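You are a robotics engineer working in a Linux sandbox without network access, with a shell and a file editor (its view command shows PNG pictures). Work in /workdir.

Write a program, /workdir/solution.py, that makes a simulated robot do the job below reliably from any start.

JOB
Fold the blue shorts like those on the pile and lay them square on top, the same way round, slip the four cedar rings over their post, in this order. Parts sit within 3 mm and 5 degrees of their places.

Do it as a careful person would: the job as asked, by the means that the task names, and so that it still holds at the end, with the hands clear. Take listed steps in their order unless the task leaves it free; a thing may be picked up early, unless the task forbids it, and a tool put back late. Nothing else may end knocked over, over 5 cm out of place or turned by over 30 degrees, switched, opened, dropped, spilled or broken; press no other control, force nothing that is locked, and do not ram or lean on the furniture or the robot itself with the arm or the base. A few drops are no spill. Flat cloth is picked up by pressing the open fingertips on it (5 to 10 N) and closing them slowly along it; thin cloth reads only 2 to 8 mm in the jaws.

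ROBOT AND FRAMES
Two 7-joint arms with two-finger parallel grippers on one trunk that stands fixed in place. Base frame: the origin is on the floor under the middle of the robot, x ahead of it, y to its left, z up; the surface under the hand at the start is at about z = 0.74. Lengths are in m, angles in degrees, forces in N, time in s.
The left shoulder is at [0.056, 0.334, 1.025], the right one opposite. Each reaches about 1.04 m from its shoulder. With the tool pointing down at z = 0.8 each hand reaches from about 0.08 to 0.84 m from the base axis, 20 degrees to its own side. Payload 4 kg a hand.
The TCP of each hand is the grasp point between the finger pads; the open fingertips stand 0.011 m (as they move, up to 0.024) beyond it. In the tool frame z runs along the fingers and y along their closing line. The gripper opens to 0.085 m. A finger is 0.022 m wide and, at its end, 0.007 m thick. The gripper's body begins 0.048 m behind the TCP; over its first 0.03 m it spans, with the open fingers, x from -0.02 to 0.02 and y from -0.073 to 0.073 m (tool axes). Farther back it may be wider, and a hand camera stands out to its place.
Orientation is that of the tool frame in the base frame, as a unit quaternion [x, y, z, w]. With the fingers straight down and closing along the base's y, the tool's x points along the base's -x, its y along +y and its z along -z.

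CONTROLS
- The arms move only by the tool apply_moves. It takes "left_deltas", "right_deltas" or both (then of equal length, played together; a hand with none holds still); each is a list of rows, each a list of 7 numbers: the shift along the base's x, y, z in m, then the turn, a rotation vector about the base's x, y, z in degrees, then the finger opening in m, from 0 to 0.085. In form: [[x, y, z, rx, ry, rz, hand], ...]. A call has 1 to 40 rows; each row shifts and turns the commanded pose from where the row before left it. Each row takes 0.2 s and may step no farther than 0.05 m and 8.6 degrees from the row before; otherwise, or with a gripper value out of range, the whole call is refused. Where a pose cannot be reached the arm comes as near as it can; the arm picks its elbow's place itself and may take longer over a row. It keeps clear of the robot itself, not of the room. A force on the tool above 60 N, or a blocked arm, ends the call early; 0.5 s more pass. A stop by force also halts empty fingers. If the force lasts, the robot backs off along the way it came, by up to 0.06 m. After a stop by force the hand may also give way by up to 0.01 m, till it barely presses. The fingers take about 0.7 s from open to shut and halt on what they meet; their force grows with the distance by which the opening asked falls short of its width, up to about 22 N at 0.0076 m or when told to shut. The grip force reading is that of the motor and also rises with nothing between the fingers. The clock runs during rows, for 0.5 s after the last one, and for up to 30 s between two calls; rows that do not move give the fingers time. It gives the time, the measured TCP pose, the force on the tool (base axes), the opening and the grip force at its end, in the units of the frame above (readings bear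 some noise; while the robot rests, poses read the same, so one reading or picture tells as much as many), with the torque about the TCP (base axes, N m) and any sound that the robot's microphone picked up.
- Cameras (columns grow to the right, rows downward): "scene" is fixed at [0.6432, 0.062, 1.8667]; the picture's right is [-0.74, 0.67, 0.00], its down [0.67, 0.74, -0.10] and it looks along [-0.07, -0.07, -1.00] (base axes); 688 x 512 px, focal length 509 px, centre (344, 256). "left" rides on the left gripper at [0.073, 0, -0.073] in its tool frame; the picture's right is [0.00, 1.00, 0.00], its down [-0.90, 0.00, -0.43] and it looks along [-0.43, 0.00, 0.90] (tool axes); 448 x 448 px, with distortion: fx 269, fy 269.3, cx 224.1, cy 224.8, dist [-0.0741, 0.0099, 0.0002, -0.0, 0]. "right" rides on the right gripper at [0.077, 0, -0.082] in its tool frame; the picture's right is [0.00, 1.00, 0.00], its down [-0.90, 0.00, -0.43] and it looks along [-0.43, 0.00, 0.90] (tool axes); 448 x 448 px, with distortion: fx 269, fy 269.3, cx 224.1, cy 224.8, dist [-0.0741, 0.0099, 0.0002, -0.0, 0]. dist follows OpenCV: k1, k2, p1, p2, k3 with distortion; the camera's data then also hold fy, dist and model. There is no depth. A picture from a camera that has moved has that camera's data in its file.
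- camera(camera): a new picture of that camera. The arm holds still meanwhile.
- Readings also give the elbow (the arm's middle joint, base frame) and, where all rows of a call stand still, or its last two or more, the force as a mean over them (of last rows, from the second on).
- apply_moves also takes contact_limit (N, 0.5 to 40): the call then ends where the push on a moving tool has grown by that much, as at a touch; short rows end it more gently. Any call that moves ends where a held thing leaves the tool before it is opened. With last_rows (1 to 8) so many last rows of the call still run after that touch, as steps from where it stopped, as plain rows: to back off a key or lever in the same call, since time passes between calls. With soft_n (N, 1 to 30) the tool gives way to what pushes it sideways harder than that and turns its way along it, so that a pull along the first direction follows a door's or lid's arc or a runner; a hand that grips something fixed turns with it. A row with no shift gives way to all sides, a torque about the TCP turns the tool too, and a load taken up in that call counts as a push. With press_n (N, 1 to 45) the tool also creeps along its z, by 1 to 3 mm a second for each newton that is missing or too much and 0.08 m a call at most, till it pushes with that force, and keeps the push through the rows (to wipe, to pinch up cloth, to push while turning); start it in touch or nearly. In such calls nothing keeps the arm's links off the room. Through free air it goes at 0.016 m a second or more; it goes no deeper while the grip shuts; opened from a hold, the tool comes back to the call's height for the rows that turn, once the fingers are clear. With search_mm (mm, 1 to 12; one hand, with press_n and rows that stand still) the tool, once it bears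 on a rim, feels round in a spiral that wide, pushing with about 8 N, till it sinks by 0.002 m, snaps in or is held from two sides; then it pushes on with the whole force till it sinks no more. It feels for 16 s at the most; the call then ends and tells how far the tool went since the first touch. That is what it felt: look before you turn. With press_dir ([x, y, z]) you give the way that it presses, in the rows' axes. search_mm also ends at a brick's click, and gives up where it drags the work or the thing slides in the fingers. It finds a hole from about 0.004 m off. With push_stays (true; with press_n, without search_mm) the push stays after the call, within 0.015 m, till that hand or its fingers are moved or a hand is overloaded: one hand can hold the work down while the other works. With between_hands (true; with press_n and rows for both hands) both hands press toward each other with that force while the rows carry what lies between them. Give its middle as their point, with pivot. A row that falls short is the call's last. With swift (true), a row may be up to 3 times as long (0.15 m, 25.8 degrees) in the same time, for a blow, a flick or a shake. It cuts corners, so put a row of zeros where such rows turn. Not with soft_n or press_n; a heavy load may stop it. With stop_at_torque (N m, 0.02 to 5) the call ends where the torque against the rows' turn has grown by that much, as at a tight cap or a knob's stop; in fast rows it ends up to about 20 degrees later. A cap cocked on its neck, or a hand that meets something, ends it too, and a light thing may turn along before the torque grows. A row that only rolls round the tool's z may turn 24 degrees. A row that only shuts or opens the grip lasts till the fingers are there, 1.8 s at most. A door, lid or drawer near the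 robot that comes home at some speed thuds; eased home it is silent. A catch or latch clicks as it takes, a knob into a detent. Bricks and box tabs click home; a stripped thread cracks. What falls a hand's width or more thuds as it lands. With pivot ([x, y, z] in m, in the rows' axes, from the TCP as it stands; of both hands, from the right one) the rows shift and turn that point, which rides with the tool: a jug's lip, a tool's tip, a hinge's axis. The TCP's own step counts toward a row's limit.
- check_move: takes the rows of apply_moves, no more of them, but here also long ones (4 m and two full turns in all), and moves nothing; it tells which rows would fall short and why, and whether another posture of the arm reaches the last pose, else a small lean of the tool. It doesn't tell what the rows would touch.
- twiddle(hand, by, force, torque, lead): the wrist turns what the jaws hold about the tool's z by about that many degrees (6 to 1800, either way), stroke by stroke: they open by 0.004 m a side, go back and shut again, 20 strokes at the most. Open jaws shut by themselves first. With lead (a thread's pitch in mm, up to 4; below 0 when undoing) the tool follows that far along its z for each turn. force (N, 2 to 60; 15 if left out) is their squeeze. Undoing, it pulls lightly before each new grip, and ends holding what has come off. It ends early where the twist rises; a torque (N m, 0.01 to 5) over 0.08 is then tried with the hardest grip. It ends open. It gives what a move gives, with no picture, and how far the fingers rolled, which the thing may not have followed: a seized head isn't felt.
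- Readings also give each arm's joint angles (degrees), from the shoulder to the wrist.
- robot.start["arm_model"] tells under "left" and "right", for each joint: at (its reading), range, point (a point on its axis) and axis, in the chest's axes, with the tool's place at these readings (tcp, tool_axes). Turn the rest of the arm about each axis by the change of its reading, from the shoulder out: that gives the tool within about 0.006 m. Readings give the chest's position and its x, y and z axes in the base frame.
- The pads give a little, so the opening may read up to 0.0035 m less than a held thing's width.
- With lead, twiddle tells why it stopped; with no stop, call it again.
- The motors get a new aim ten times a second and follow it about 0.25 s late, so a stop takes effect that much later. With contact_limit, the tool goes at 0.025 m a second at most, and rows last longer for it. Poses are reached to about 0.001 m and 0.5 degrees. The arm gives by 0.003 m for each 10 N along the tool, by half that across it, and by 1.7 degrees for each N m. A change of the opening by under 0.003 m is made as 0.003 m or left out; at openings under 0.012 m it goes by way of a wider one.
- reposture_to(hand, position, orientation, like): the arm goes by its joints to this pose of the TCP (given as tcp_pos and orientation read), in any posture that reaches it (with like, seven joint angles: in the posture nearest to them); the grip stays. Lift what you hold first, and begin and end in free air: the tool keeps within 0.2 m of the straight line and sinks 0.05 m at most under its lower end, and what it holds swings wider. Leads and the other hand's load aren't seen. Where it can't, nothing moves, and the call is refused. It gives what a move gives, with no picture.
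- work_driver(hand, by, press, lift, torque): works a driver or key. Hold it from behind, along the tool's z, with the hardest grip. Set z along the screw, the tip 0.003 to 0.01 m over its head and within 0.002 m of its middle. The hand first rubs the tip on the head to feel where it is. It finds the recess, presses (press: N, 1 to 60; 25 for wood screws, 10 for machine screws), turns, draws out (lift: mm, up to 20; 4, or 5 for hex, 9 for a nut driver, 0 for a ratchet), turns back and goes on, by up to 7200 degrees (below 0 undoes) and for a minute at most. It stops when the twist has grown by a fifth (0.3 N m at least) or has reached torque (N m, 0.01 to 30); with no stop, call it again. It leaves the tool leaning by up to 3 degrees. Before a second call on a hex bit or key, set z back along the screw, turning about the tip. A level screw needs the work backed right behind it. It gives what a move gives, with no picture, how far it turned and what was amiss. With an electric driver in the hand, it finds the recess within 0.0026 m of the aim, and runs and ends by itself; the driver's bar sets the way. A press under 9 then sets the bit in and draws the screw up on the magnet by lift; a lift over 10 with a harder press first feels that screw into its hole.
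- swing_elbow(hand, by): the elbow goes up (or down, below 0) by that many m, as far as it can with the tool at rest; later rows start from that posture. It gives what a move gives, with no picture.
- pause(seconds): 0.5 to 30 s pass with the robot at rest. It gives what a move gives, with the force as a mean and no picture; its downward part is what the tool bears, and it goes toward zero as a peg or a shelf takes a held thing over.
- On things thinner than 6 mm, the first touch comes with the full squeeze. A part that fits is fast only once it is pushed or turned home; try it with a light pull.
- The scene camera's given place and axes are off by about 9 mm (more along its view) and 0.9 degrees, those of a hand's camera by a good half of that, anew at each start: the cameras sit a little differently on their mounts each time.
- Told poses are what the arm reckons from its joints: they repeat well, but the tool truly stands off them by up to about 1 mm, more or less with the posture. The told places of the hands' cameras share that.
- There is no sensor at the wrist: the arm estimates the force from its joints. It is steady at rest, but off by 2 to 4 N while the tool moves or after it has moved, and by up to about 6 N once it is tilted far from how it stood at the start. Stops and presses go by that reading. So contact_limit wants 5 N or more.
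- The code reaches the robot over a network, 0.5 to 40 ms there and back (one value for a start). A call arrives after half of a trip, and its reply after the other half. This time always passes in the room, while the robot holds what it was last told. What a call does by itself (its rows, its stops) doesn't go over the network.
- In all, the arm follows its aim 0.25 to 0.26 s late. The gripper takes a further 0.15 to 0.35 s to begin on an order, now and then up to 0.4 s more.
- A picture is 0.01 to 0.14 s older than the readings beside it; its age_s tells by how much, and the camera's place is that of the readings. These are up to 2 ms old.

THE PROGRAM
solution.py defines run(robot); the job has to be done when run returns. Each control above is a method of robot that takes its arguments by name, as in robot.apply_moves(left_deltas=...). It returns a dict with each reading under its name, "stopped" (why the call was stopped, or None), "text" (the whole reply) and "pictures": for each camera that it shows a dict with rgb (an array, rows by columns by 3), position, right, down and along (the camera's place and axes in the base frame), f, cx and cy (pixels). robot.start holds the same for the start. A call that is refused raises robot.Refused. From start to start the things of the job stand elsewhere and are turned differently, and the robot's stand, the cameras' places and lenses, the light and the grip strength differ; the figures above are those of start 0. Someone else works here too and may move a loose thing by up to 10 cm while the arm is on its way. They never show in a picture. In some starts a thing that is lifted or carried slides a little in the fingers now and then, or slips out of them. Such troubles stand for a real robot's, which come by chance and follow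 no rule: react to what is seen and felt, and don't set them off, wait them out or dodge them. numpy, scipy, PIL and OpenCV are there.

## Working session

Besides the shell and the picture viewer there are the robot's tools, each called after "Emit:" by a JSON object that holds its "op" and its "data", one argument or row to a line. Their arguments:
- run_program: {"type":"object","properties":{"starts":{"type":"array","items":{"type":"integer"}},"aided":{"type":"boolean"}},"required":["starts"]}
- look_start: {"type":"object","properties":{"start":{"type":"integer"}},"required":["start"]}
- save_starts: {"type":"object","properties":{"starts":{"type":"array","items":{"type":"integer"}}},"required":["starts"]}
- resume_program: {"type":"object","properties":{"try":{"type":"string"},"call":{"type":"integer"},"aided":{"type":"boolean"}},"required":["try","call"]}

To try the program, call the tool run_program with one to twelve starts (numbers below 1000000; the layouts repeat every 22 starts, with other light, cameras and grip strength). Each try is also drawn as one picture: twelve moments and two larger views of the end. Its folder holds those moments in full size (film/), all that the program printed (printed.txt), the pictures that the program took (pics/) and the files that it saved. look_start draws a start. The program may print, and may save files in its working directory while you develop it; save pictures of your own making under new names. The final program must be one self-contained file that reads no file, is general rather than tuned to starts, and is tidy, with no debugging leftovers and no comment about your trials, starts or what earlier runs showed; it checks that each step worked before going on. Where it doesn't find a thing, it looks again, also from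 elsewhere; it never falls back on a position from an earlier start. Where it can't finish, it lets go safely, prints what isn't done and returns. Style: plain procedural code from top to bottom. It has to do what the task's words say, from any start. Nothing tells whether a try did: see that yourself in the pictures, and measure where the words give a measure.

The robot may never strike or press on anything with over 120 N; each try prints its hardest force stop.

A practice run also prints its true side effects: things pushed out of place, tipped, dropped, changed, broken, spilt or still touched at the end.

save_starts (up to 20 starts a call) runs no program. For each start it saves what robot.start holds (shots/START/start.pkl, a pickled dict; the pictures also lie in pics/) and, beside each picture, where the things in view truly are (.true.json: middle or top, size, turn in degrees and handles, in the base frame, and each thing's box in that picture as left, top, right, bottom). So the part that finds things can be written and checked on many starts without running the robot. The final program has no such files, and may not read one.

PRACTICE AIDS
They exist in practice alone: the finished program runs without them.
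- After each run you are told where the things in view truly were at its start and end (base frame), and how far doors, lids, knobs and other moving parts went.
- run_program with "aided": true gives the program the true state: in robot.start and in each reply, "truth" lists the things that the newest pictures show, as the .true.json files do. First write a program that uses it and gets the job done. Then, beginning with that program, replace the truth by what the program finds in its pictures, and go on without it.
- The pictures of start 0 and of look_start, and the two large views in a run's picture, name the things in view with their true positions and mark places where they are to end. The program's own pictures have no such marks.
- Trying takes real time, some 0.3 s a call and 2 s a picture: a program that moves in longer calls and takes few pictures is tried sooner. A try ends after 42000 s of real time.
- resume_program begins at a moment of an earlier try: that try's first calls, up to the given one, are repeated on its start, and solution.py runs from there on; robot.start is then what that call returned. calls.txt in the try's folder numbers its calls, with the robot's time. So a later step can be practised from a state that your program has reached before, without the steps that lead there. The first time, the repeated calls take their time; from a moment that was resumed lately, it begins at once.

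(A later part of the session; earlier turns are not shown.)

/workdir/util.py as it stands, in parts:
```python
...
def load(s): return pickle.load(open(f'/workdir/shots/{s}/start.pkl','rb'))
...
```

```bash
cd /workdir && cat src/r.py views.py util.py; ls runs | head -80; ls runs/018_start6
```

```text
# ---------------------------------------------------------------- moving rings and post

def stretch(hand, a, b):
    """How hard it is for a hand to carry a thing between two places without tipping it; over 0.1 it may not manage."""
    a, b = span(a, shoulder(hand)), span(b, shoulder(hand))
    far = np.maximum(a, b)
    return 0.2 * over(far, 0.6) + 3 * (over(far, 0.92) + over(abs(a - b), 0.27) + over(0.35, np.minimum(a, b)))


def free_spot(thing, allowed):
    """The hand and the allowed spot that suit best for putting a thing aside."""
    spots = on_table(np.arange(0.07, 0.56, 0.02)[:, None], np.arange(-0.66, 0.67, 0.02)).reshape(-1, 3)
    free = allowed(spots) & (on_pile(spots, 0.07) == 0)
    for neighbour in now["things"]:
        if neighbour is not thing:
            free &= span(spots, neighbour["place"]) > (0.085 if neighbour["kind"] == thing["kind"] else 0.12)
    cost = 10 * ~free + 0.1 * span(spots, thing["place"]) + off_table(spots, 0.12)
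    cost += 0.7 * np.minimum(*(stretch(hand, spots, now["home"]) for hand in HANDS))
    costs = np.array([cost + stretch(hand, spots, thing["place"]) for hand in HANDS])
    hand, k = np.unravel_index(costs.argmin(), costs.shape)
    return HANDS[hand], at(spots[k], thing["place"][2])


def leaning_out(hand, p, lean):
    return turn(way(outward(hand, p) - 90), lean) * upright(outward(hand, p))


def peek(place, rotation):
    """Where the tool, so turned, shows its camera a place just beyond the fingers."""
    sight, camera = rotation.apply([[-0.1, 0, 1], [0.075, 0, -0.078]])
    return place - camera + sight * (TABLE + HOVER + camera[2] - place[2]) / sight[2]


def spot(picture, thing):
    """Where a picture shows a thing now, or None."""
    others = [t["place"] for t in every(thing["kind"]) if t is not thing]
    found = [p for p in wooden_things(picture, thing["place"], 0.25)[thing["kind"]] if all(span(p, o) > 0.025 for o in others)]
    return min(found, key=lambda p: span(p, thing["place"]), default=None)


def pick_up(hand, thing, goal):
    """Grip a ring or the post's pin, leaning enough to reach the goal as well."""
    ring = thing["kind"] == "ring"
    rest(other(hand))
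    for twist in (0, 0, 0, 45, -45, 80):
        place = thing["place"]
        lean = max(lean_of(level(hand, at(p, TABLE + z), way(outward(hand, p) + 90))) for p in (place, goal) for z in (0.02, 0.12))
        rotation = level(hand, at(place, TABLE + 0.02), way(outward(hand, place) + 90 + ring * twist), lean)
        looking = reaching(hand, peek(place, rotation), rotation)
        travel(hand, peek(place, looking), looking)
        found = spot(photo(hand), thing)
        close = found is not None and span(found, place) < 0.025
        found = spot(glance(hand, place, 0.45), thing) if found is None else found
        if found is None:
            return False
        thing["place"] = found
        if not close:
            continue
        width = 2 * RING_RADIUS if ring else 0.011
        grip = found - rotation.apply(UP) * (tip_length(width) - 0.010)
        grip[2] = TABLE + (0.002 if ring else 0.052) - tip_offset(rotation, width)[2]
        go(hand, at(grip, grip[2] + 0.07), rotation, 0.065)
        if (not ring or go(hand, grip + 0.02 * UP)) and go(hand, grip, contact_limit=10):
            go(hand, opening=max(width - 0.012, 0))
            if abs(gap(hand) - width) < 0.006:
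                return True
            go(hand, opening=0.065)
        rise(hand)
    return False


def swing_to(hand, goal, rotation, height):
    """Carry a thing round the shoulder at a height of the TCP, turning only about the vertical."""
    start, first = position(hand), orientation(hand)
    swing = wrap(outward(hand, goal) - outward(hand, start))
    roll = wrap(yaw_of(rotation) - yaw_of(first))
    points = []
    for part in np.linspace(0, 1, 2 + int(abs(swing) / 15)):
        radius = (1 - part) * span(start, shoulder(hand)) + part * span(goal, shoulder(hand))
        p = at(shoulder(hand) + radius * way(outward(hand, start) + part * swing), height)
        points.append((p, turn(UP, part * roll) * first))
    return move({hand: points + [(goal, rotation)]}) and gap(hand) > now["opening"][hand] + 0.005


def put_down(hand, thing, hold, goal):
    """Set a thing on the table; hold leads from the thing to the TCP. It is carried low unless something tall lies on the way."""
    roll = turn(UP, wrap(outward(hand, goal) - yaw_of(orientation(hand))))
    end = goal + roll.apply(hold)
    line = np.linspace(position(hand), end, 30)
    clear = 0.11 if thing["kind"] == "ring" else 0.055
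    tall = np.vstack([now["shorts"], placed(evenly(FOLDED, 0.02), *now["pile"])] + [t["place"] for t in every("post") if t is not thing])
    lift = 0.11 if span(line[:, None], tall).min() < clear else 0.03
    done = swing_to(hand, end + 0.012 * UP, roll * orientation(hand), max(end[2] + lift, position(hand)[2]))
    if done:
        go(hand, end - 0.001 * UP, contact_limit=7)
        thing["place"] = goal
    go(hand, opening=0.065)
    rise(hand)
    return done


def shift(hand, thing, goal):
    """Move a thing across the table. If it is missed or lost, find everything again."""
    if pick_up(hand, thing, goal):
        if thing["kind"] == "post" and not now["parked"]:
            now.update(home=thing["place"], parked=True)
        if put_down(hand, thing, position(hand) - thing["place"], goal):
            return True
    find_things([])
    return False


def in_the_way(points):
    """Whether points lie where the shorts will be spread, folded and carried."""
    front, ahead = now["table"]
    side = leftward(ahead) * np.sign((now["shorts"].mean(0) - now["pile"][0]) @ leftward(ahead))
    edge, along = dot(placed(FOLDED, *now["pile"]) - front, side).max(), dot(points - front, side)
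    return (along > edge - 0.18) & (along < min(edge + 0.82, TABLE_LENGTH / 2 - 0.25)) | (on_pile(points, 0.1) > 0)


def make_room():
    """Put the post and the rings aside."""
    now.update(home=every("post")[0]["place"], parked=False)
    for attempt in range(12):
        crowd = [thing for thing in now["things"] if in_the_way(thing["place"])]
        if not crowd:
            return True
        hand, goal = free_spot(crowd[0], lambda spots: ~in_the_way(spots))
        shift(hand, crowd[0], goal)
    return False


def return_post():
    """Put the post back where it stood."""
    for attempt in range(5):
        if not every("post"):
            return False
        post = every("post")[0]
        hand = min(HANDS, key=lambda hand: stretch(hand, post["place"], now["home"]))
        if not now["parked"] or span(post["place"], now["home"]) < 0.015:
            return True
        if shift(hand, post, now["home"]):
            found = spot(glance(hand, now["home"], 0.3), post)
            if found is None:
                find_things([])
            else:
                post["place"] = found
    return False


def thread(hand, ring, post):
    """Slip one ring over the post."""
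    if not pick_up(hand, ring, post["place"]):
        return False
    hold = position(hand) - ring["place"]
    for attempt in range(5):
        roll = turn(UP, wrap(outward(hand, post["place"]) - yaw_of(orientation(hand))))
        rotation, hold = roll * orientation(hand), roll.apply(hold)
        if not swing_to(hand, peek(post["place"], rotation), rotation, TABLE + HOVER):
            rise(hand)
            return False
        picture = photo(hand)
        found, expected = spot(picture, post), post["place"]
        if found is None:
            break
        post["place"] = found
        if span(found, expected) > 0.02:
            continue
        centre = round_edge(picture, position(hand) - hold, RING_RADIUS, fingers=False)
        hold = hold if centre is None else position(hand) - centre
        seat = TABLE + max((now["threaded"] + 1.7) * RING_THICKNESS, 0.04)
        if go(hand, at(found, TABLE + POST_HEIGHT + 0.016) + hold, rotation):
            go(hand, at(found, seat) + hold, contact_limit=7)
        if gap(hand) < 0.035:
            rise(hand)
            return False
        if (position(hand) - hold)[2] < TABLE + POST_HEIGHT - 0.006:
            go(hand, opening=0.065)
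            rise(hand)
            now["things"] = [thing for thing in now["things"] if thing is not ring]
            travel(hand, peek(found, rotation), rotation)
            picture = photo(hand)
            after = spot(picture, post)
            done = after is not None and span(after, found) < 0.015 and spot(picture, {"kind": "ring", "place": found}) is None
            now["threaded"] += done
            return done
    put_down(hand, ring, hold, ring["place"])
    return False


def thread_rings():
    """Slip all rings over the post; one that no hand can take there directly is first brought nearer."""
    for attempt in range(16):
        if not every("ring"):
            now["things"] = list_things(scan())
            now["threaded"] = min(now["threaded"], 4 - len(every("ring")))
        if not every("ring") or not every("post"):
            break
        post = every("post")[0]
        now["home"] = post["place"]
        ring = min(every("ring"), key=lambda ring: span(ring["place"], post["place"]))
        hand = min(HANDS, key=lambda hand: stretch(hand, ring["place"], post["place"]))
        if stretch(hand, ring["place"], post["place"]) > 0.1:
            hand, goal = free_spot(ring, lambda spots: np.minimum(*(stretch(h, spots, post["place"]) for h in HANDS)) < 0.07)
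            shift(hand, ring, goal)
        elif not thread(hand, ring, post):
            now["threaded"] = 4 - len(every("ring")) if find_things([]) else now["threaded"]
    return now["threaded"] == 4
import sys,glob,re,numpy as np,cv2
def tile(d,k,label,size=190,half=.38):
    z=np.load(f'{d}/v{k:02d}.npz'); m=z['mask']; c=np.argwhere(m>0); c=(c.min(0)+c.max(0))/2; n=int(half/.002); rgb=z['rgb'].copy()
    cv2.drawContours(rgb,cv2.findContours(m,cv2.RETR_EXTERNAL,cv2.CHAIN_APPROX_NONE)[0],-1,(255,255,0),1) if '-e' in sys.argv else 0
    im=cv2.getRectSubPix(rgb,(2*n,2*n),(c[1],c[0]))[::-1,::-1,::-1]; im=cv2.resize(np.ascontiguousarray(im),(size,size),interpolation=cv2.INTER_AREA)
    cv2.putText(im,label,(2,11),0,.38,(0,0,255),1,cv2.LINE_AA); return im
def labels(d):
    L={}; k=0
    for l in open(d+'/log.txt'):
        if l.startswith('VIEW'): k=int(l.split()[1]); L[k]=''
        elif k and l.startswith('> ') and l.split()[1] in ('open_out','spread','halve','fold_across','stack','drag'): L[k]+=l.split()[1][:4]+' '
        elif k and l.startswith('< grip False'): L[k]+='miss '
        elif k and 'MOVE!' in l and not L[k].endswith('|'): L[k]+='!'
        elif l.startswith('> return_post') and k: L[k]+='|'
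    return L
if __name__=='__main__':
    a=[x for x in sys.argv[1:] if x[0]!='-']; o=dict(x[1:].split('=') for x in sys.argv[1:] if '=' in x); rows=[]; S=int(o.get('s',150)); first=int(o.get('f',3)); N=int(o.get('n',9))
    for st in a[1:]:
        d=f'runs/{a[0]}_start{st}'; L=labels(d); t=[tile(d,k,f'{st}.{k} {L[k]}',S) for k in L if k>=first and glob.glob(f'{d}/v{k:02d}.npz')][:N]
        rows.append(np.hstack(t+[np.zeros((S,S,3),np.uint8)]*(N-len(t))))
    cv2.imwrite('v/a.png',np.vstack(rows))
import numpy as np, cv2, pickle, json
from PIL import Image
def load(s): return pickle.load(open(f'/workdir/shots/{s}/start.pkl','rb'))
def loadpic(path):
    p=json.load(open(path.replace('.png','.json')))
    p={k:(np.array(v) if isinstance(v,list) else v) for k,v in p.items()}
    p['rgb']=np.array(Image.open(path).convert('RGB'))
    return p
def project(p,P):
    d=np.asarray(P,float)-p['position']
    z=d@p['along']; x=d@p['right']/z; y=d@p['down']/z
    if 'dist' in p:
        k1,k2,p1,p2,k3=p['dist']; r=x*x+y*y; g=1+k1*r+k2*r*r+k3*r**3
        x,y=x*g+2*p1*x*y+p2*(r+2*x*x), y*g+p1*(r+2*y*y)+2*p2*x*y
    return np.stack([p['cx']+p['f']*x,p['cy']+p.get('fy',p['f'])*y],-1)
def ortho(p,c,half,res,z,yaw=0):
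    # up = +x (turned by yaw), left = +y
    n=int(round(2*half/res)); a=half-(np.arange(n)+.5)*res
    X,Y=np.meshgrid(a,a,indexing='ij')
    cs,sn=np.cos(np.radians(yaw)),np.sin(np.radians(yaw))
    P=np.stack([c[0]+cs*X-sn*Y,c[1]+sn*X+cs*Y,np.full_like(X,z)],-1)
    uv=project(p,P).astype(np.float32)-0.5
    return cv2.remap(p['rgb'],uv[...,0],uv[...,1],cv2.INTER_CUBIC)
003_start21
004_start21
005_start11
006_start11
006_start9
007_start11
008_start11
009_start11
010_start11
011_start11
012_start11
013_start11
014_start11
014_start33
015_start11
015_start121
015_start143
015_start165
015_start187
015_start209
015_start231
015_start253
015_start33
015_start55
015_start77
015_start99
016_start0
016_start1
016_start10
016_start13
016_start14
016_start15
016_start17
016_start19
016_start2
016_start3
016_start7
016_start9
017_start0
017_start1
017_start11
017_start14
017_start15
017_start17
017_start2
017_start20
017_start3
017_start6
017_start8
017_start9
018_start0
018_start1
018_start11
018_start14
018_start15
018_start17
018_start2
018_start20
018_start3
018_start6
018_start8
018_start9
calls.txt
film
film.png
log.txt
pics
printed.txt
s001.pkl
s002.pkl
s003.pkl
s004.pkl
s005.pkl
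s006.pkl
s007.pkl
s008.pkl
s009.pkl
s010.pkl
s011.pkl
s012.pkl
s013.pkl
s014.pkl
s015.pkl
s016.pkl
s017.pkl
s018.pkl
s019.pkl
s020.pkl
s021.pkl
s022.pkl
s023.pkl
s024.pkl
s025.pkl
s026.pkl
s027.pkl
s028.pkl
s029.pkl
s030.pkl
s031.pkl
s032_carry.pkl
s033.pkl
s034.pkl
s035.pkl
s036_carry.pkl
s037_carry.pkl
s038.pkl
s039.pkl
s040.pkl
s041_end.pkl
s042.pkl
s043.pkl
s044.pkl
s045.pkl
s046.pkl
s047.pkl
s048.pkl
s049.pkl
s050.pkl
s051.pkl
s052.pkl
s053.pkl
s054.pkl
s055.pkl
s056.pkl
s057.pkl
s058.pkl
s059.pkl
s060.pkl
s061.pkl
s062.pkl
s063.pkl
s064.pkl
solution.py
v01.npz
v02.npz
v03.npz
v04.npz
v05.npz
v06.npz
v07.npz
v08.npz
v09.npz
world.pkl
```

View /workdir/start0/pics/000_scene.png

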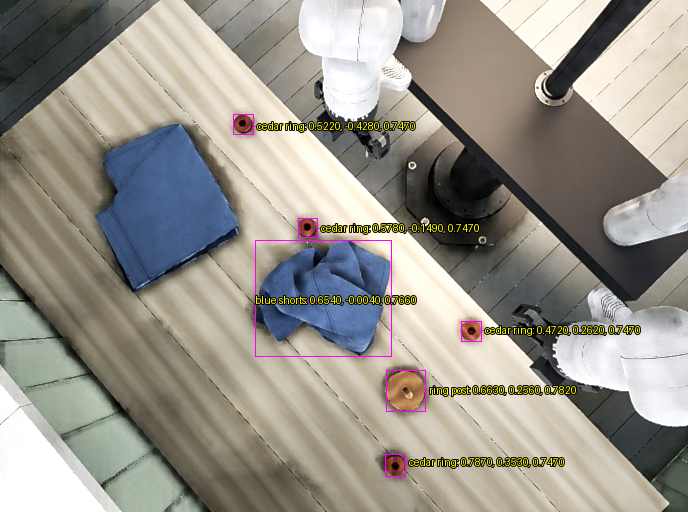

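```bash
cd /workdir && python views.py 018 3 6 8 9 15 20 2 14 17 -s=150 -n=8 -f=3; ls runs/015_start11 | head -30; cat src/e9.py | head -140
```

```text
calls.txt
film
film.png
pics
printed.txt
solution.py
import os
def proj(p,P):
    d=np.asarray(P,float)-p['position']; z=d@p['along']
    return np.stack([p['cx']+p['f']*(d@p['right'])/z,p['cy']+p['f']*(d@p['down'])/z],-1)
def samp(p,P):
    uv=proj(p,P+S['off']).astype(np.float32)-.5
    if uv.ndim==2: return cv2.remap(np.asarray(p['rgb']),uv[None,:,0],uv[None,:,1],cv2.INTER_LINEAR)[0].astype(float)
    return cv2.remap(np.asarray(p['rgb']),uv[...,0],uv[...,1],cv2.INTER_LINEAR).astype(float)
def blue(p,P):
    c=samp(p,P); return (c[...,2]-c[...,0])/(c.sum(-1)+20)>.1
def calib(p):
    S['off']=np.zeros(3); o=[]
    g=np.arange(-.075,.075,.002); X,Y=np.meshgrid(g,g)
    for t in S['truth']:
        if t['name'] in ('cedar ring','ring post'):
            c=samp(p,np.dstack([X+t['centre'][0],Y+t['centre'][1],X*0+.752])); m=(c[...,0]-c[...,2])/(c.sum(-1)+20)>.2
            if m.sum()>150: o.append([X[m].mean(),Y[m].mean(),0])
    S['off']=np.median(o,0); print('off',np.round(o,3).tolist())
def look():
    p=cam('scene'); tell(); t=shorts(); return p,np.array(t['own_corners']),np.array(t['neck']),np.array(t['centre'])
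def away(*hs): fast({h:[(np.array([.36,s*.46,.98]),carry(h,[.36,s*.46,.98],0))] for h,s in (('left',1),('right',-1)) if h in hs})
def two(pts,y0,**kw):
    W={'left':[],'right':[]}
    for l,r in pts:
        a=head(np.array(l)-r)
        W['left'].append((np.array(l),carry('left',l,y0['left']+a))); W['right'].append((np.array(r),carry('right',r,y0['right']+a)))
    return path(W,**{'step':.05,**kw})
def pair(c,a,sep): return np.array(c)+hv(a)*sep/2,np.array(c)-hv(a)*sep/2
def rel():
    a=head(pos('left')-pos('right')); return {h:yaw_of(h)-a for h in ('left','right')}
def shake(d):
    S['r']=S['robot'].apply_moves(swift=True,**{h+'_deltas':[[*map(float,np.array(d)*k),0,0,0,0] for k in (1,0,-1,0,1,0,-1,0)] for h in ('left','right')})
def spread(a,b,mode,cl=(90,90)):
    pinch({'left':(a,cl[0]),'right':(b,cl[1])},op=.05)
    sep=np.linalg.norm(pos('left')-pos('right')); sep=min(max(sep,.28),.5); a0=head(pos('left')-pos('right')); c0=(pos('left')+pos('right'))/2
    if a0<-90: a0+=360
    y0={'left':-90,'right':-90}; W={h:[(P3(pos(h),.92),carry(h,P3(pos(h),.92),0))] for h in y0}
    for h,p,q in zip(y0,pair(P3(c0,1.1),(a0+90)/2,sep),pair([.72,0,1.25],90,sep)): W[h]+=[(p,carry(h,p,0)),(q,carry(h,q,0))]
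    path(W,step=.05); status('up')
    if mode==2: shake([0,0,-.07])
    if mode>=1:
        two([pair([.72,0,1.25],90,.56)],y0,contact_limit=7); sep=np.linalg.norm(pos('left')-pos('right'))-.02; status('taut'); print('sep',sep)
    look()
    two([pair([.92,0,1.2],90,sep),pair([.72,0,.95],90,sep),pair([.53,0,.79],90,sep)],y0); release('left','right',op=.05); away('left','right')
def sweep2(h,edge,inward,xdir,bite=.04,tilt=6):
    op=bite+.02; d=unit(P3(inward,0)); t=np.radians(tilt); z=d*np.sin(t)-np.array([0,0,np.cos(t)])
    xd=np.array([-d[1],d[0],0]); xd=xd if xd@np.array(xdir)>0 else -xd
    y=d*np.cos(t)+np.array([0,0,np.sin(t)]); z0=z
    for pit in np.radians(np.arange(0,60,2)):
        z=z0*np.cos(pit)+xd*np.sin(pit)
        if margin(h,P3(edge,.81)-xd*.02,z)>2: break
    R=tool(z,xd)
    def at(g): return P3(edge,ZT-.0005+.01*np.sin(pit))+d*(bite-g)+y*(g/2+.004)-d*.004-z*ext(g)+xd*.01*min(1,4*pit)
    print('  sweep margin',margin(h,at(op)+[0,0,.04],z))
    path({h:[(at(op)+[0,0,.04],R,op),(at(op)+[0,0,.008],R,op,2),(at(op),R,op,1)]},step=.05); status('pressed')
    path({h:[(at(g),R,g) for g in np.linspace(op,.014,4)[1:]]+[(None,None,0,1)]}); status('swept')
def ipair(p,N,O):
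    a=unit(P3((O[0]+O[1])/2-N,0)); b=np.array([-a[1],a[0],0]); N=P3(N,.745)
    L=np.arange(.3,.5,.002); ends=[L[np.nonzero(blue(p,N+L[:,None]*a+b*s))[0][-1]] for s in (-.09,.09)]; e=min(ends)-.022
    s=np.arange(-.07,.07,.001); gap=s[~blue(p,N+a*e+s[:,None]*b)]; print('ends',ends,'gap',(gap.min(),gap.max()) if len(gap) else None)
    return N+a*e+b*(gap.mean() if len(gap) else 0)
def centre_lay():
    y0=rel(); L=np.linalg.norm((pos('left')-pos('right'))[:2])-.008; l,r=pos('left'),pos('right')
    pts=[(P3(l,.9),P3(r,.88)),(P3(l,1.07),P3(r,1.02))]
    for x,zl,zr in ((.52,1.07,1.02),(.56,1.02,.97),(.66,.91,.88),(.78,.778,.778)): pts.append((np.array([x,-.12+L,zl]),np.array([x,-.12,zr])))
    two(pts[:3],y0); status('hang'); look(); two(pts[3:],y0); status('folded'); release('left','right',op=.05); away('left','right')
def run(robot):
    init(robot); k=int(os.getcwd().split('start')[-1])//22
    mode,F,G,bite=[(0,1,1,.04),(1,1,2,.04),(2,3,1,.04),(0,3,2,.05),(1,4,1,.04),(2,4,2,.04),(1,5,1,.05),(2,5,2,.04),(1,1,1,.05),(1,3,1,.03),(0,5,1,.03),(2,1,2,.04)][k%12]
    print('VARIANT',mode,F,G,bite)
    flip(); away('left','right'); p,O,N,Cn=look(); calib(p)
    spread([.553,.024],[.816,-.072],mode)
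    for it in range(3):
        p,O,N,Cn=look()
        if np.linalg.norm(O[2]-O[3])>.27 and O[2:,2].max()<.772: break
        a,b=sorted(O[:2],key=lambda q:-q[1]); spread((a+unit(Cn-a)*.02)[:2],(b+unit(Cn-b)*.02)[:2],1)
    W1,W2=sorted(O[2:],key=lambda q:q[1]+.3*q[0]); u=unit(P3(W2-W1,0)); d=np.array([-u[1],u[0],0]); hd=head(u); print('body side',d@(Cn-N))
    u1,u2=unit(P3(N-W1,0)),unit(P3(N-W2,0))
    pinch({'left':((W2+u2*.02+d*.016)[:2],max(hd,45)),'right':((W1+u1*.02+d*.016)[:2],hd)},op=.04)
    sep=.303; c1=np.array([.745,-.12,.774]); dl=hv(90); y0=rel(); c0=(pos('left')+pos('right'))/2; s0=min(sep,np.linalg.norm(pos('left')-pos('right')))
    two([pair(P3(c0,.92),hd,s0),pair([.70,.08,1.15],hd/2,sep),pair(c1+dl*.33+[0,0,.48],0,sep)],y0); status('hang')
    if k%2: shake([0,.05,0])
    look()
    two([pair(c1+dl*a+[0,0,z],0,sep) for a,z in ((.5,.46),(.44,.41),(.30,.28),(.15,.12),(0,0))],y0); status('laid')
    if F in (1,3): release('left','right'); away('left','right')
    elif F==4: release('right'); away('right')
    else: release('left'); away('left')
    p,O,N,Cn=look(); On,Of=sorted(O[:2],key=lambda p:p[0]); Wn,Wf=sorted(O[2:],key=lambda p:p[0])
    def arc(h,a,b,yaw): return [(x,carry(h,x,yaw)) for x in [P3(a+(b-a)*f,.768+.01*f+hg*np.linalg.norm((b-a)[:2])) for f,hg in ((.1,.12),(.3,.29),(.5,.42),(.7,.29),(.9,.11),(1,0))]]
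    if F==1:
        a=Of+[-.015,-.016,0]; b=P3([2*N[0]-a[0],a[1]],0); w=Wf+[-.015,.02,0]; w2=P3([2*N[0]-w[0],w[1]],0)
        pinch({'left':(a,90),'right':(w,90)},op=.04,depth=-.0005)
        path({'left':arc('left',a,b,yaw_of('left')),'right':arc('right',w,w2,yaw_of('right'))},step=.05); release('left','right'); away('left','right'); look()
        W={}
        for h,f in (('left',.75),('right',.15)):
            q=w2+(b-w2)*f; R=tool([0,0,-1],[1,0,0]); z=.749+.024
            W[h]=[(P3(q+[.10,0,0],z+.04),R,0),(P3(q+[.10,0,0],z),R,0,2),(P3(q+[-.06,0,0],z),R,0,6),(P3(q+[-.07,0,0],z+.05),R,0)]
        path(W,step=.05); status('wiped'); away('left','right')
    if F==3:
        I=ipair(p,N,O); sweep2('right',N,I-N,[1,0,0],bite=bite-.005,tilt=3); pinch({'left':(I,head(I-N)+90)},op=.085,depth=.001,hover=.03); centre_lay()
    if F==4:
        a=pos('left'); path({'left':arc('left',a,a-[sep+.005,0,0],yaw_of('left'))},step=.05); release('left'); away('left')
    if F==5:
        I=ipair(p,N,O); pinch({'left':(I,head(I-N)+90)},op=.085,depth=.001,hover=.03); go('left',pos('left')+[0,0,.03])
        a=pos('right'); path({'right':arc('right',a,a+[sep+.005,0,0],yaw_of('right'))},step=.05); release('right'); away('right')
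        p,O,N,Cn=look(); pinch({'right':(N+[.012,.018,0],0)},op=.05,depth=0); centre_lay()
    p,O,N,Cn=look()
    Wm=(O[2]+O[3])/2; e=unit(P3(Wm-N,0)); dd=np.array([e[1],-e[0],0]); print('half waist',np.linalg.norm(Wm-N),'chirality',dd@(Cn-N))
    A=hv(-9.5); Bv=hv(-99.5); K=np.array([.724,-.245,0])
    def slay(Lh,zs): return [(a,zs+h+.022) for a,h in ((.25,Lh+.03),(.22,Lh-.01),(.10,Lh-.04),(-.045,Lh-.198),(.05,Lh-.225),(.15,Lh-.32),(Lh-.186,.012))]
    if G==1:
        sweep2('right',N+e*.11,dd,[1,0,0],bite=bite); cam('right'); yw=yaw_of('right'); yp=yw+wrap(head(-A)-head(dd)); q=pos('right')
        W=[(x,carry('right',x,y)) for x,y in ((q+[0,.03,.12],yw),(q+[0,.05,.32],yw),(np.array([.76,-.15,1.26]),(yw+yp)/2))]
        T=[K+A*a+Bv*.115+[0,0,z] for a,z in slay(.46-bite,.772)]
        path({'right':W+[(T[0],carry('right',T[0],yp))]},step=.05); status('hang')
        go('left',[.5,.05,1.0],tool([.45,-.4,.45],[0,0,1])); cam('left'); look()
        path({'right':[(x,carry('right',x,yp)) for x in T[1:4]]},step=.04); cam('left'); look()
        path({'right':[(x,carry('right',x,yp)) for x in T[4:]]},step=.04); status('onpile'); cam('left')
        path({'right':[(None,None,.06,1),(pos('right')+[.01,0,.06],)]}); away('right'); cam('left')
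    else:
        pinch({'left':((N+e*.018+dd*.016)[:2],head(e)+20),'right':((Wm-e*.015+dd*.016)[:2],head(e))},op=.05,depth=0)
        y0=rel(); l,r=pos('left'),pos('right'); sep=np.linalg.norm((l-r)[:2]); c0=(l+r)/2; D=A*np.sin(.35)+Bv*np.cos(.35); K0=K-D*.42
        T=[pair(K0+A*a+Bv*.095+[0,0,z],80.5,sep) for a,z in slay(.435,.742)]
        two([pair(c0+[0,.03,.12],head(l-r),sep),pair(c0+[0,.08,.32],head(l-r),sep),pair([.72,.03,1.24],45,sep),T[0]],y0); status('hang'); look()
        two(T[1:],y0,step=.04); status('packet'); release('left','right',op=.05); away('left','right')
        p,O,N,Cn=look(); o=min(O[:2],key=lambda q:q[1]); s=o-A*.018-Bv*.018
        pinch({'right':(s[:2],head(Bv))},op=.05,depth=0); q=pos('right'); t=K+A*.168+Bv*.282; yw=yaw_of('right')
        path({'right':[(x,carry('right',x,yw)) for x in (q+D*.02+[0,0,.05],P3(t-D*.03,q[2]+.052),P3(t,q[2]+.034))]},step=.03); status('slid')
        release('right',op=.05); away('right')
    look()
    P,R=look_at(np.array([.72,-.40,1.2]),[.76,-.40,.77],[1,0,0]); fast({'right':[(P,R,.085)]}); cam('right'); away('right')
```

View /workdir/v/a.png

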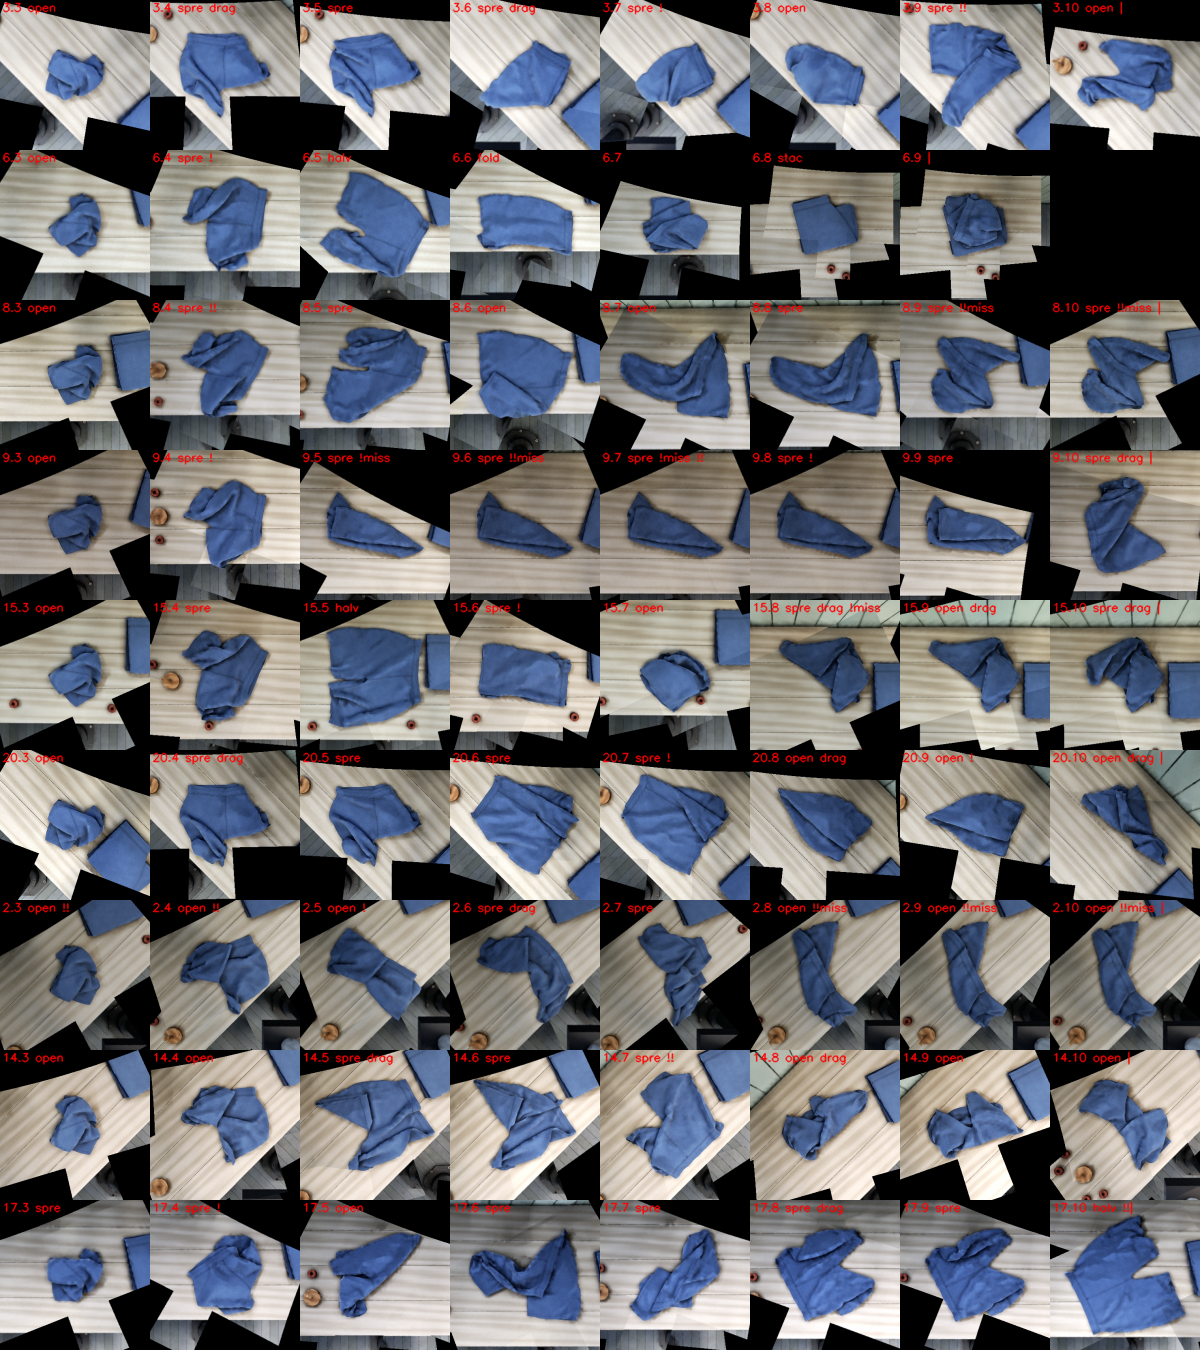

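```bash
cd /workdir && head -c 1500 runs/018_start6/calls.txt; echo; grep -n "VIEW\|^> \|^< " runs/018_start6/log.txt | sed -n 20,75p | cut -c1-330; cat fake.py
```

```text
1 8.3 s reposture_to
2 17.8 s reposture_to
3 17.8 s camera
4 20.6 s reposture_to
5 20.6 s camera
6 23.4 s reposture_to
7 26.8 s reposture_to
8 26.8 s camera
9 29.7 s reposture_to
10 29.7 s camera
11 36.9 s reposture_to
12 36.9 s camera
13 38.7 s reposture_to
14 38.7 s camera
15 44.5 s reposture_to
16 44.5 s camera
17 48.8 s reposture_to
18 48.8 s camera
19 54.6 s reposture_to
20 54.7 s camera
21 58.1 s reposture_to
22 58.1 s camera
23 61.2 s reposture_to
24 65.7 s reposture_to
25 65.7 s camera
26 67.5 s reposture_to
27 67.6 s camera
28 73.1 s reposture_to
29 73.1 s camera
30 77.5 s reposture_to
31 77.5 s camera
32 83.0 s reposture_to
33 83.0 s camera
34 86.3 s reposture_to
35 86.3 s camera
36 90.9 s reposture_to
37 94.2 s reposture_to
38 94.2 s camera
39 96.3 s reposture_to
40 96.3 s camera
41 99.1 s reposture_to
42 102.3 s reposture_to
43 102.3 s camera
44 104.5 s reposture_to
45 104.5 s camera
46 105.5 s apply_moves
47 108.9 s apply_moves
48 110.4 s apply_moves
49 113.1 s apply_moves
50 114.2 s apply_moves
51 115.8 s apply_moves
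52 117.2 s apply_moves
53 120.8 s reposture_to
54 123.7 s reposture_to
55 123.7 s camera
56 125.2 s apply_moves
57 126.1 s apply_moves
58 127.4 s apply_moves
59 128.6 s apply_moves
60 131.1 s apply_moves
61 132.1 s apply_moves
62 133.3 s apply_moves
63 134.5 s apply_moves
64 136.9 s reposture_to
65 138.6 s reposture_to
66 138.6 s camera
67 139.6 s apply_moves
68 140.5 s apply_moves
69 141.8 s apply_moves
70 143.1 s apply_moves
71 145.2 s apply_moves
36:< shift True
37:> shift real=336 left {'kind': 'ring', 'place': [0.607, 0.473, 0.748]} [0.55, 0.658, 0.748]
38:< spot [0.606, 0.474, 0.748]
47:< shift True
48:> shift real=392 right {'kind': 'ring', 'place': [0.547, -0.278, 0.748]} [0.53, -0.442, 0.748]
49:< spot [0.548, -0.276, 0.748]
58:< shift True
59:> shift real=441 left {'kind': 'ring', 'place': [0.486, 0.448, 0.748]} [0.55, 0.758, 0.748]
60:< spot [0.487, 0.447, 0.748]
69:< shift True
70:< make_room True
71:< plan_halving [0.104, [0.71, 0.158, 0.74], [0.991, 0.131, 0.0]]
72:< plan_halving [0.082, [0.45, 0.078, 0.74], [-1.0, 0.0, 0.0]]
73:< plan_spreading [0.182, [0.83, -0.062, 0.74], [0.5, -0.866, 0.0]]
74:< plan_spreading [0.186, [0.49, 0.038, 0.74], [-0.924, -0.383, 0.0]]
75:VIEW 3 pic 25 0.052 {'own_corners': [[0.668, 0.174, 0.741], [0.727, 0.008, 0.741], [0.656, 0.102, 0.761], [0.682, 0.12, 0.768]], 'neck': [0.682, 0.174, 0.764], 'top_z': 0.82, 'lies_open': 0.21}
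76:< find_waist None
77:> open_out real=505 <view> 0
80:< grip True
81:> lay real=763 right [0.193, [0.59, 0.338, 0.74], [-0.609, 0.793, 0.0]] 0.272 {'left': 0.44, 'right': 0.44}
84:< lay None
85:< open_out None
86:VIEW 4 pic 27 0.129 {'own_corners': [[0.807, 0.372, 0.741], [0.461, 0.122, 0.752], [0.591, 0.143, 0.741], [0.833, 0.025, 0.752]], 'neck': [0.647, 0.045, 0.743], 'top_z': 0.786, 'lies_open': 0.53}
87:< find_waist [[0.647, 0.048, 0.745], [0.106, 0.994, 0.0], [0.184, 0.184]]
88:< find_legs None
89:> spread real=1280
90:< plan_spreading [0.206, [0.79, -0.122, 0.74], [0.383, -0.924, 0.0]]
91:< plan_spreading [0.21, [0.55, -0.102, 0.74], [-0.5, -0.866, 0.0]]
94:< grip True
95:> lay real=1765 right [0.21, [0.55, -0.102, 0.74], [-0.5, -0.866, 0.0]] 0.295 {'left': 0.44, 'right': 0.44}
98:< lay None
101:VIEW 5 pic 29 0.177 {'own_corners': [[0.921, 0.194, 0.744], [0.579, 0.345, 0.742], [0.463, -0.014, 0.741], [0.672, -0.207, 0.752]], 'neck': [0.523, -0.135, 0.743], 'top_z': 0.79, 'lies_open': 0.72}
102:< find_waist [[0.513, -0.126, 0.745], [0.392, 0.92, 0.0], [0.182, 0.152]]
103:< find_legs [[0.633, 0.291, 0.745], [0.719, 0.258, 0.745]]
104:> halve real=2097 [0.513, -0.126, 0.745] [[0.633, 0.291, 0.745], [0.719, 0.258, 0.745]]
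109:< grip True
110:> lay real=2300 right [0.082, [0.45, 0.078, 0.74], [-1.0, 0.0, 0.0]] 0.381 {'right': 0.19, 'left': 0.25}
113:< lay None
114:< halve True
115:VIEW 6 pic 31 0.116 {'own_corners': [[0.695, 0.326, 0.753], [0.493, 0.333, 0.746], [0.54, -0.126, 0.741], [0.624, -0.146, 0.753]], 'neck': [0.456, -0.139, 0.754], 'top_z': 0.782, 'lies_open': 0.48}
116:< fit_shape [[0.461, -0.154, 0.74], [-0.075, 0.997, 0.0], 0.058]
117:> fold_across real=2526 <view> [0.461, -0.154, 0.74] [-0.075, 0.997, 0.0]
120:< grip True
123:< fold_across None
124:VIEW 7 pic 33 0.068 {'own_corners': [[0.708, 0.335, 0.753], [0.5, 0.354, 0.745], [0.584, 0.126, 0.746], [0.579, 0.378, 0.767]], 'neck': [0.552, 0.297, 0.764], 'top_z': 0.803, 'lies_open': 0.28}
125:VIEW 8 pic 35 0.073 {'own_corners': [[0.708, 0.335, 0.753], [0.5, 0.354, 0.745], [0.584, 0.126, 0.746], [0.579, 0.378, 0.767]], 'neck': [0.552, 0.297, 0.764], 'top_z': 0.803, 'lies_open': 0.28}
126:< fit_shape [[0.657, -0.233, 0.74], [0.968, 0.253, 0.0], 0.01]
127:< fit_shape [[0.467, 0.363, 0.74], [0.991, -0.134, -0.0], 0.03]
128:> stack real=2966 <view> [0.467, 0.363, 0.74] [0.991, -0.134, -0.0]
131:< grip True
135:< stack True
136:VIEW 9 pic 39 0.077 {'own_corners': [[0.93, -0.188, 0.758], [0.768, -0.317, 0.774], [0.955, -0.304, 0.794], [0.832, -0.214, 0.775]], 'neck': [0.788, -0.251, 0.835], 'top_z': 0.839, 'lies_open': 0.23}
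137:< fold_shorts True
138:> return_post real=3582
139:> shift real=3582 left {'kind': 'post', 'place': [0.67, 0.658, 0.747]} [0.757, 0.306, 0.747]
140:< spot [0.67, 0.657, 0.747]
# dry run with a kinematic stand-in, to catch Python errors before a long batch
import sys,os,pickle,json,glob,importlib.util,numpy as np,copy
from scipy.spatial.transform import Rotation as Rot
class Fake:
    class Refused(Exception): pass
    def __init__(s,st,truth=None):
        s.start=pickle.load(open(f'/workdir/shots/{st}/start.pkl','rb')); s.r={k:v for k,v in s.start.items() if k!='pictures'}; s.truth=truth; s.r['pictures']={}; s.r['text']=''
    def apply_moves(s,left_deltas=None,right_deltas=None,swift=False,**kw):
        s.r=dict(s.r)
        if left_deltas and right_deltas: assert len(left_deltas)==len(right_deltas)
        for h,D in (('left',left_deltas),('right',right_deltas)):
            if not D: continue
            assert 1<=len(D)<=40
            for d in D:
                assert len(d)==7 and np.isfinite(d).all() and 0<=d[6]<=.085,d
                assert np.linalg.norm(d[:3])<=(.15 if swift else .05)+1e-9,d
                assert np.linalg.norm(d[3:6])<=(25.8 if swift else 8.6),d
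                s.r[h+'_tcp_pos']=list(np.array(s.r[h+'_tcp_pos'])+d[:3]); s.r[h+'_orientation']=list((Rot.from_rotvec(d[3:6],degrees=True)*Rot.from_quat(s.r[h+'_orientation'])).as_quat()); s.r[h+'_finger_gap']=max(d[6],.008)
            n=len(D)
        s.r['time_s']=round(s.r['time_s']+.5+.2*n,1); return s.r
    def reposture_to(s,hand,position,orientation,like=None):
        s.r=dict(s.r); s.r[hand+'_tcp_pos']=position; s.r[hand+'_orientation']=orientation; s.r['time_s']+=3; return s.r
    def pause(s,seconds): return s.r
    def camera(s,camera): return {**s.r,'pictures':{camera:s.start['pictures'][camera]},'truth':s.truth() if callable(s.truth) else s.truth}
def module():
    sp=importlib.util.spec_from_file_location('s','/workdir/solution.py'); m=importlib.util.module_from_spec(sp); sp.loader.exec_module(m); return m
def truth0(st): return [t for f in sorted(glob.glob(f'/workdir/shots/{st}/pics/*.true.json')) for t in json.load(open(f))['things']]
if __name__=='__main__':
    for k in map(int,sys.argv[1:]):
        d=f'/tmp/x_start{k}'; os.system(f'rm -rf {d}'); os.makedirs(d); os.chdir(d)
        module().run(Fake(k%22,truth0(k%22)))
```

```bash
cd /workdir && python - <<'E'
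import pickle,numpy as np,cv2,json,glob
ims=[]
for st,ks in ((6,(5,6,7,8,9)),(15,(5,6))):
    for k in ks:
        z=np.load(f'runs/018_start{st}/v{k:02d}.npz'); m=z['mask']; c=np.argwhere(m>0); c=(c.min(0)+c.max(0))/2; n=165 if k<7 else 110
        im=cv2.getRectSubPix(z['rgb'],(2*n,2*n),(c[1],c[0]))[::-1,::-1,::-1]; ims.append(cv2.resize(np.ascontiguousarray(im),(330,330),interpolation=cv2.INTER_CUBIC))
ims.append(ims[0]*0)
cv2.imwrite('v/a.png',np.vstack([np.hstack(ims[:4]),np.hstack(ims[4:])]))
d=pickle.load(open('runs/018_start6/s034.pkl','rb')); print(json.dumps(d['truth'])[:2500])
E
```

```text
[{"name": "blue shorts", "centre": [0.542, 0.215, 0.758], "corners": [[0.445, 0.328, 0.742], [0.458, 0.1, 0.761], [0.693, 0.144, 0.754], [0.711, 0.335, 0.741]], "top_z": 0.803, "own_corners": [[0.708, 0.335, 0.753], [0.5, 0.354, 0.745], [0.584, 0.126, 0.746], [0.579, 0.378, 0.767]], "lies_open": 0.28, "neck": [0.552, 0.297, 0.764]}, {"name": "ring post", "centre": [0.671, 0.657, 0.782], "size": [0.084, 0.084, 0.085], "yaw": 38.0, "tilt": 0, "foot_top_z": [0.74, 0.825]}, {"name": "cedar ring", "centre": [0.552, 0.759, 0.747], "size": [0.042, 0.042, 0.015], "yaw": -176.0, "tilt": 0, "foot_top_z": [0.74, 0.755]}, {"name": "cedar ring", "centre": [0.551, 0.658, 0.747], "size": [0.042, 0.042, 0.015], "yaw": -131.0, "tilt": 0, "foot_top_z": [0.74, 0.755]}, {"name": "cedar ring", "centre": [0.571, -0.362, 0.747], "size": [0.042, 0.042, 0.015], "yaw": 148.0, "tilt": 0, "foot_top_z": [0.74, 0.755]}, {"name": "cedar ring", "centre": [0.531, -0.443, 0.747], "size": [0.042, 0.042, 0.015], "yaw": 61.0, "tilt": 0, "foot_top_z": [0.74, 0.755]}, {"name": "folded shorts", "centre": [0.821, -0.346, 0.764], "size": [0.317, 0.278, 0.016], "yaw": -75.0, "tilt": 0, "foot_top_z": [0.756, 0.772]},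 {"name": "folded shorts", "centre": [0.813, -0.339, 0.748], "size": [0.317, 0.278, 0.016], "yaw": -78.0, "tilt": 0, "foot_top_z": [0.737, 0.758]}]
```

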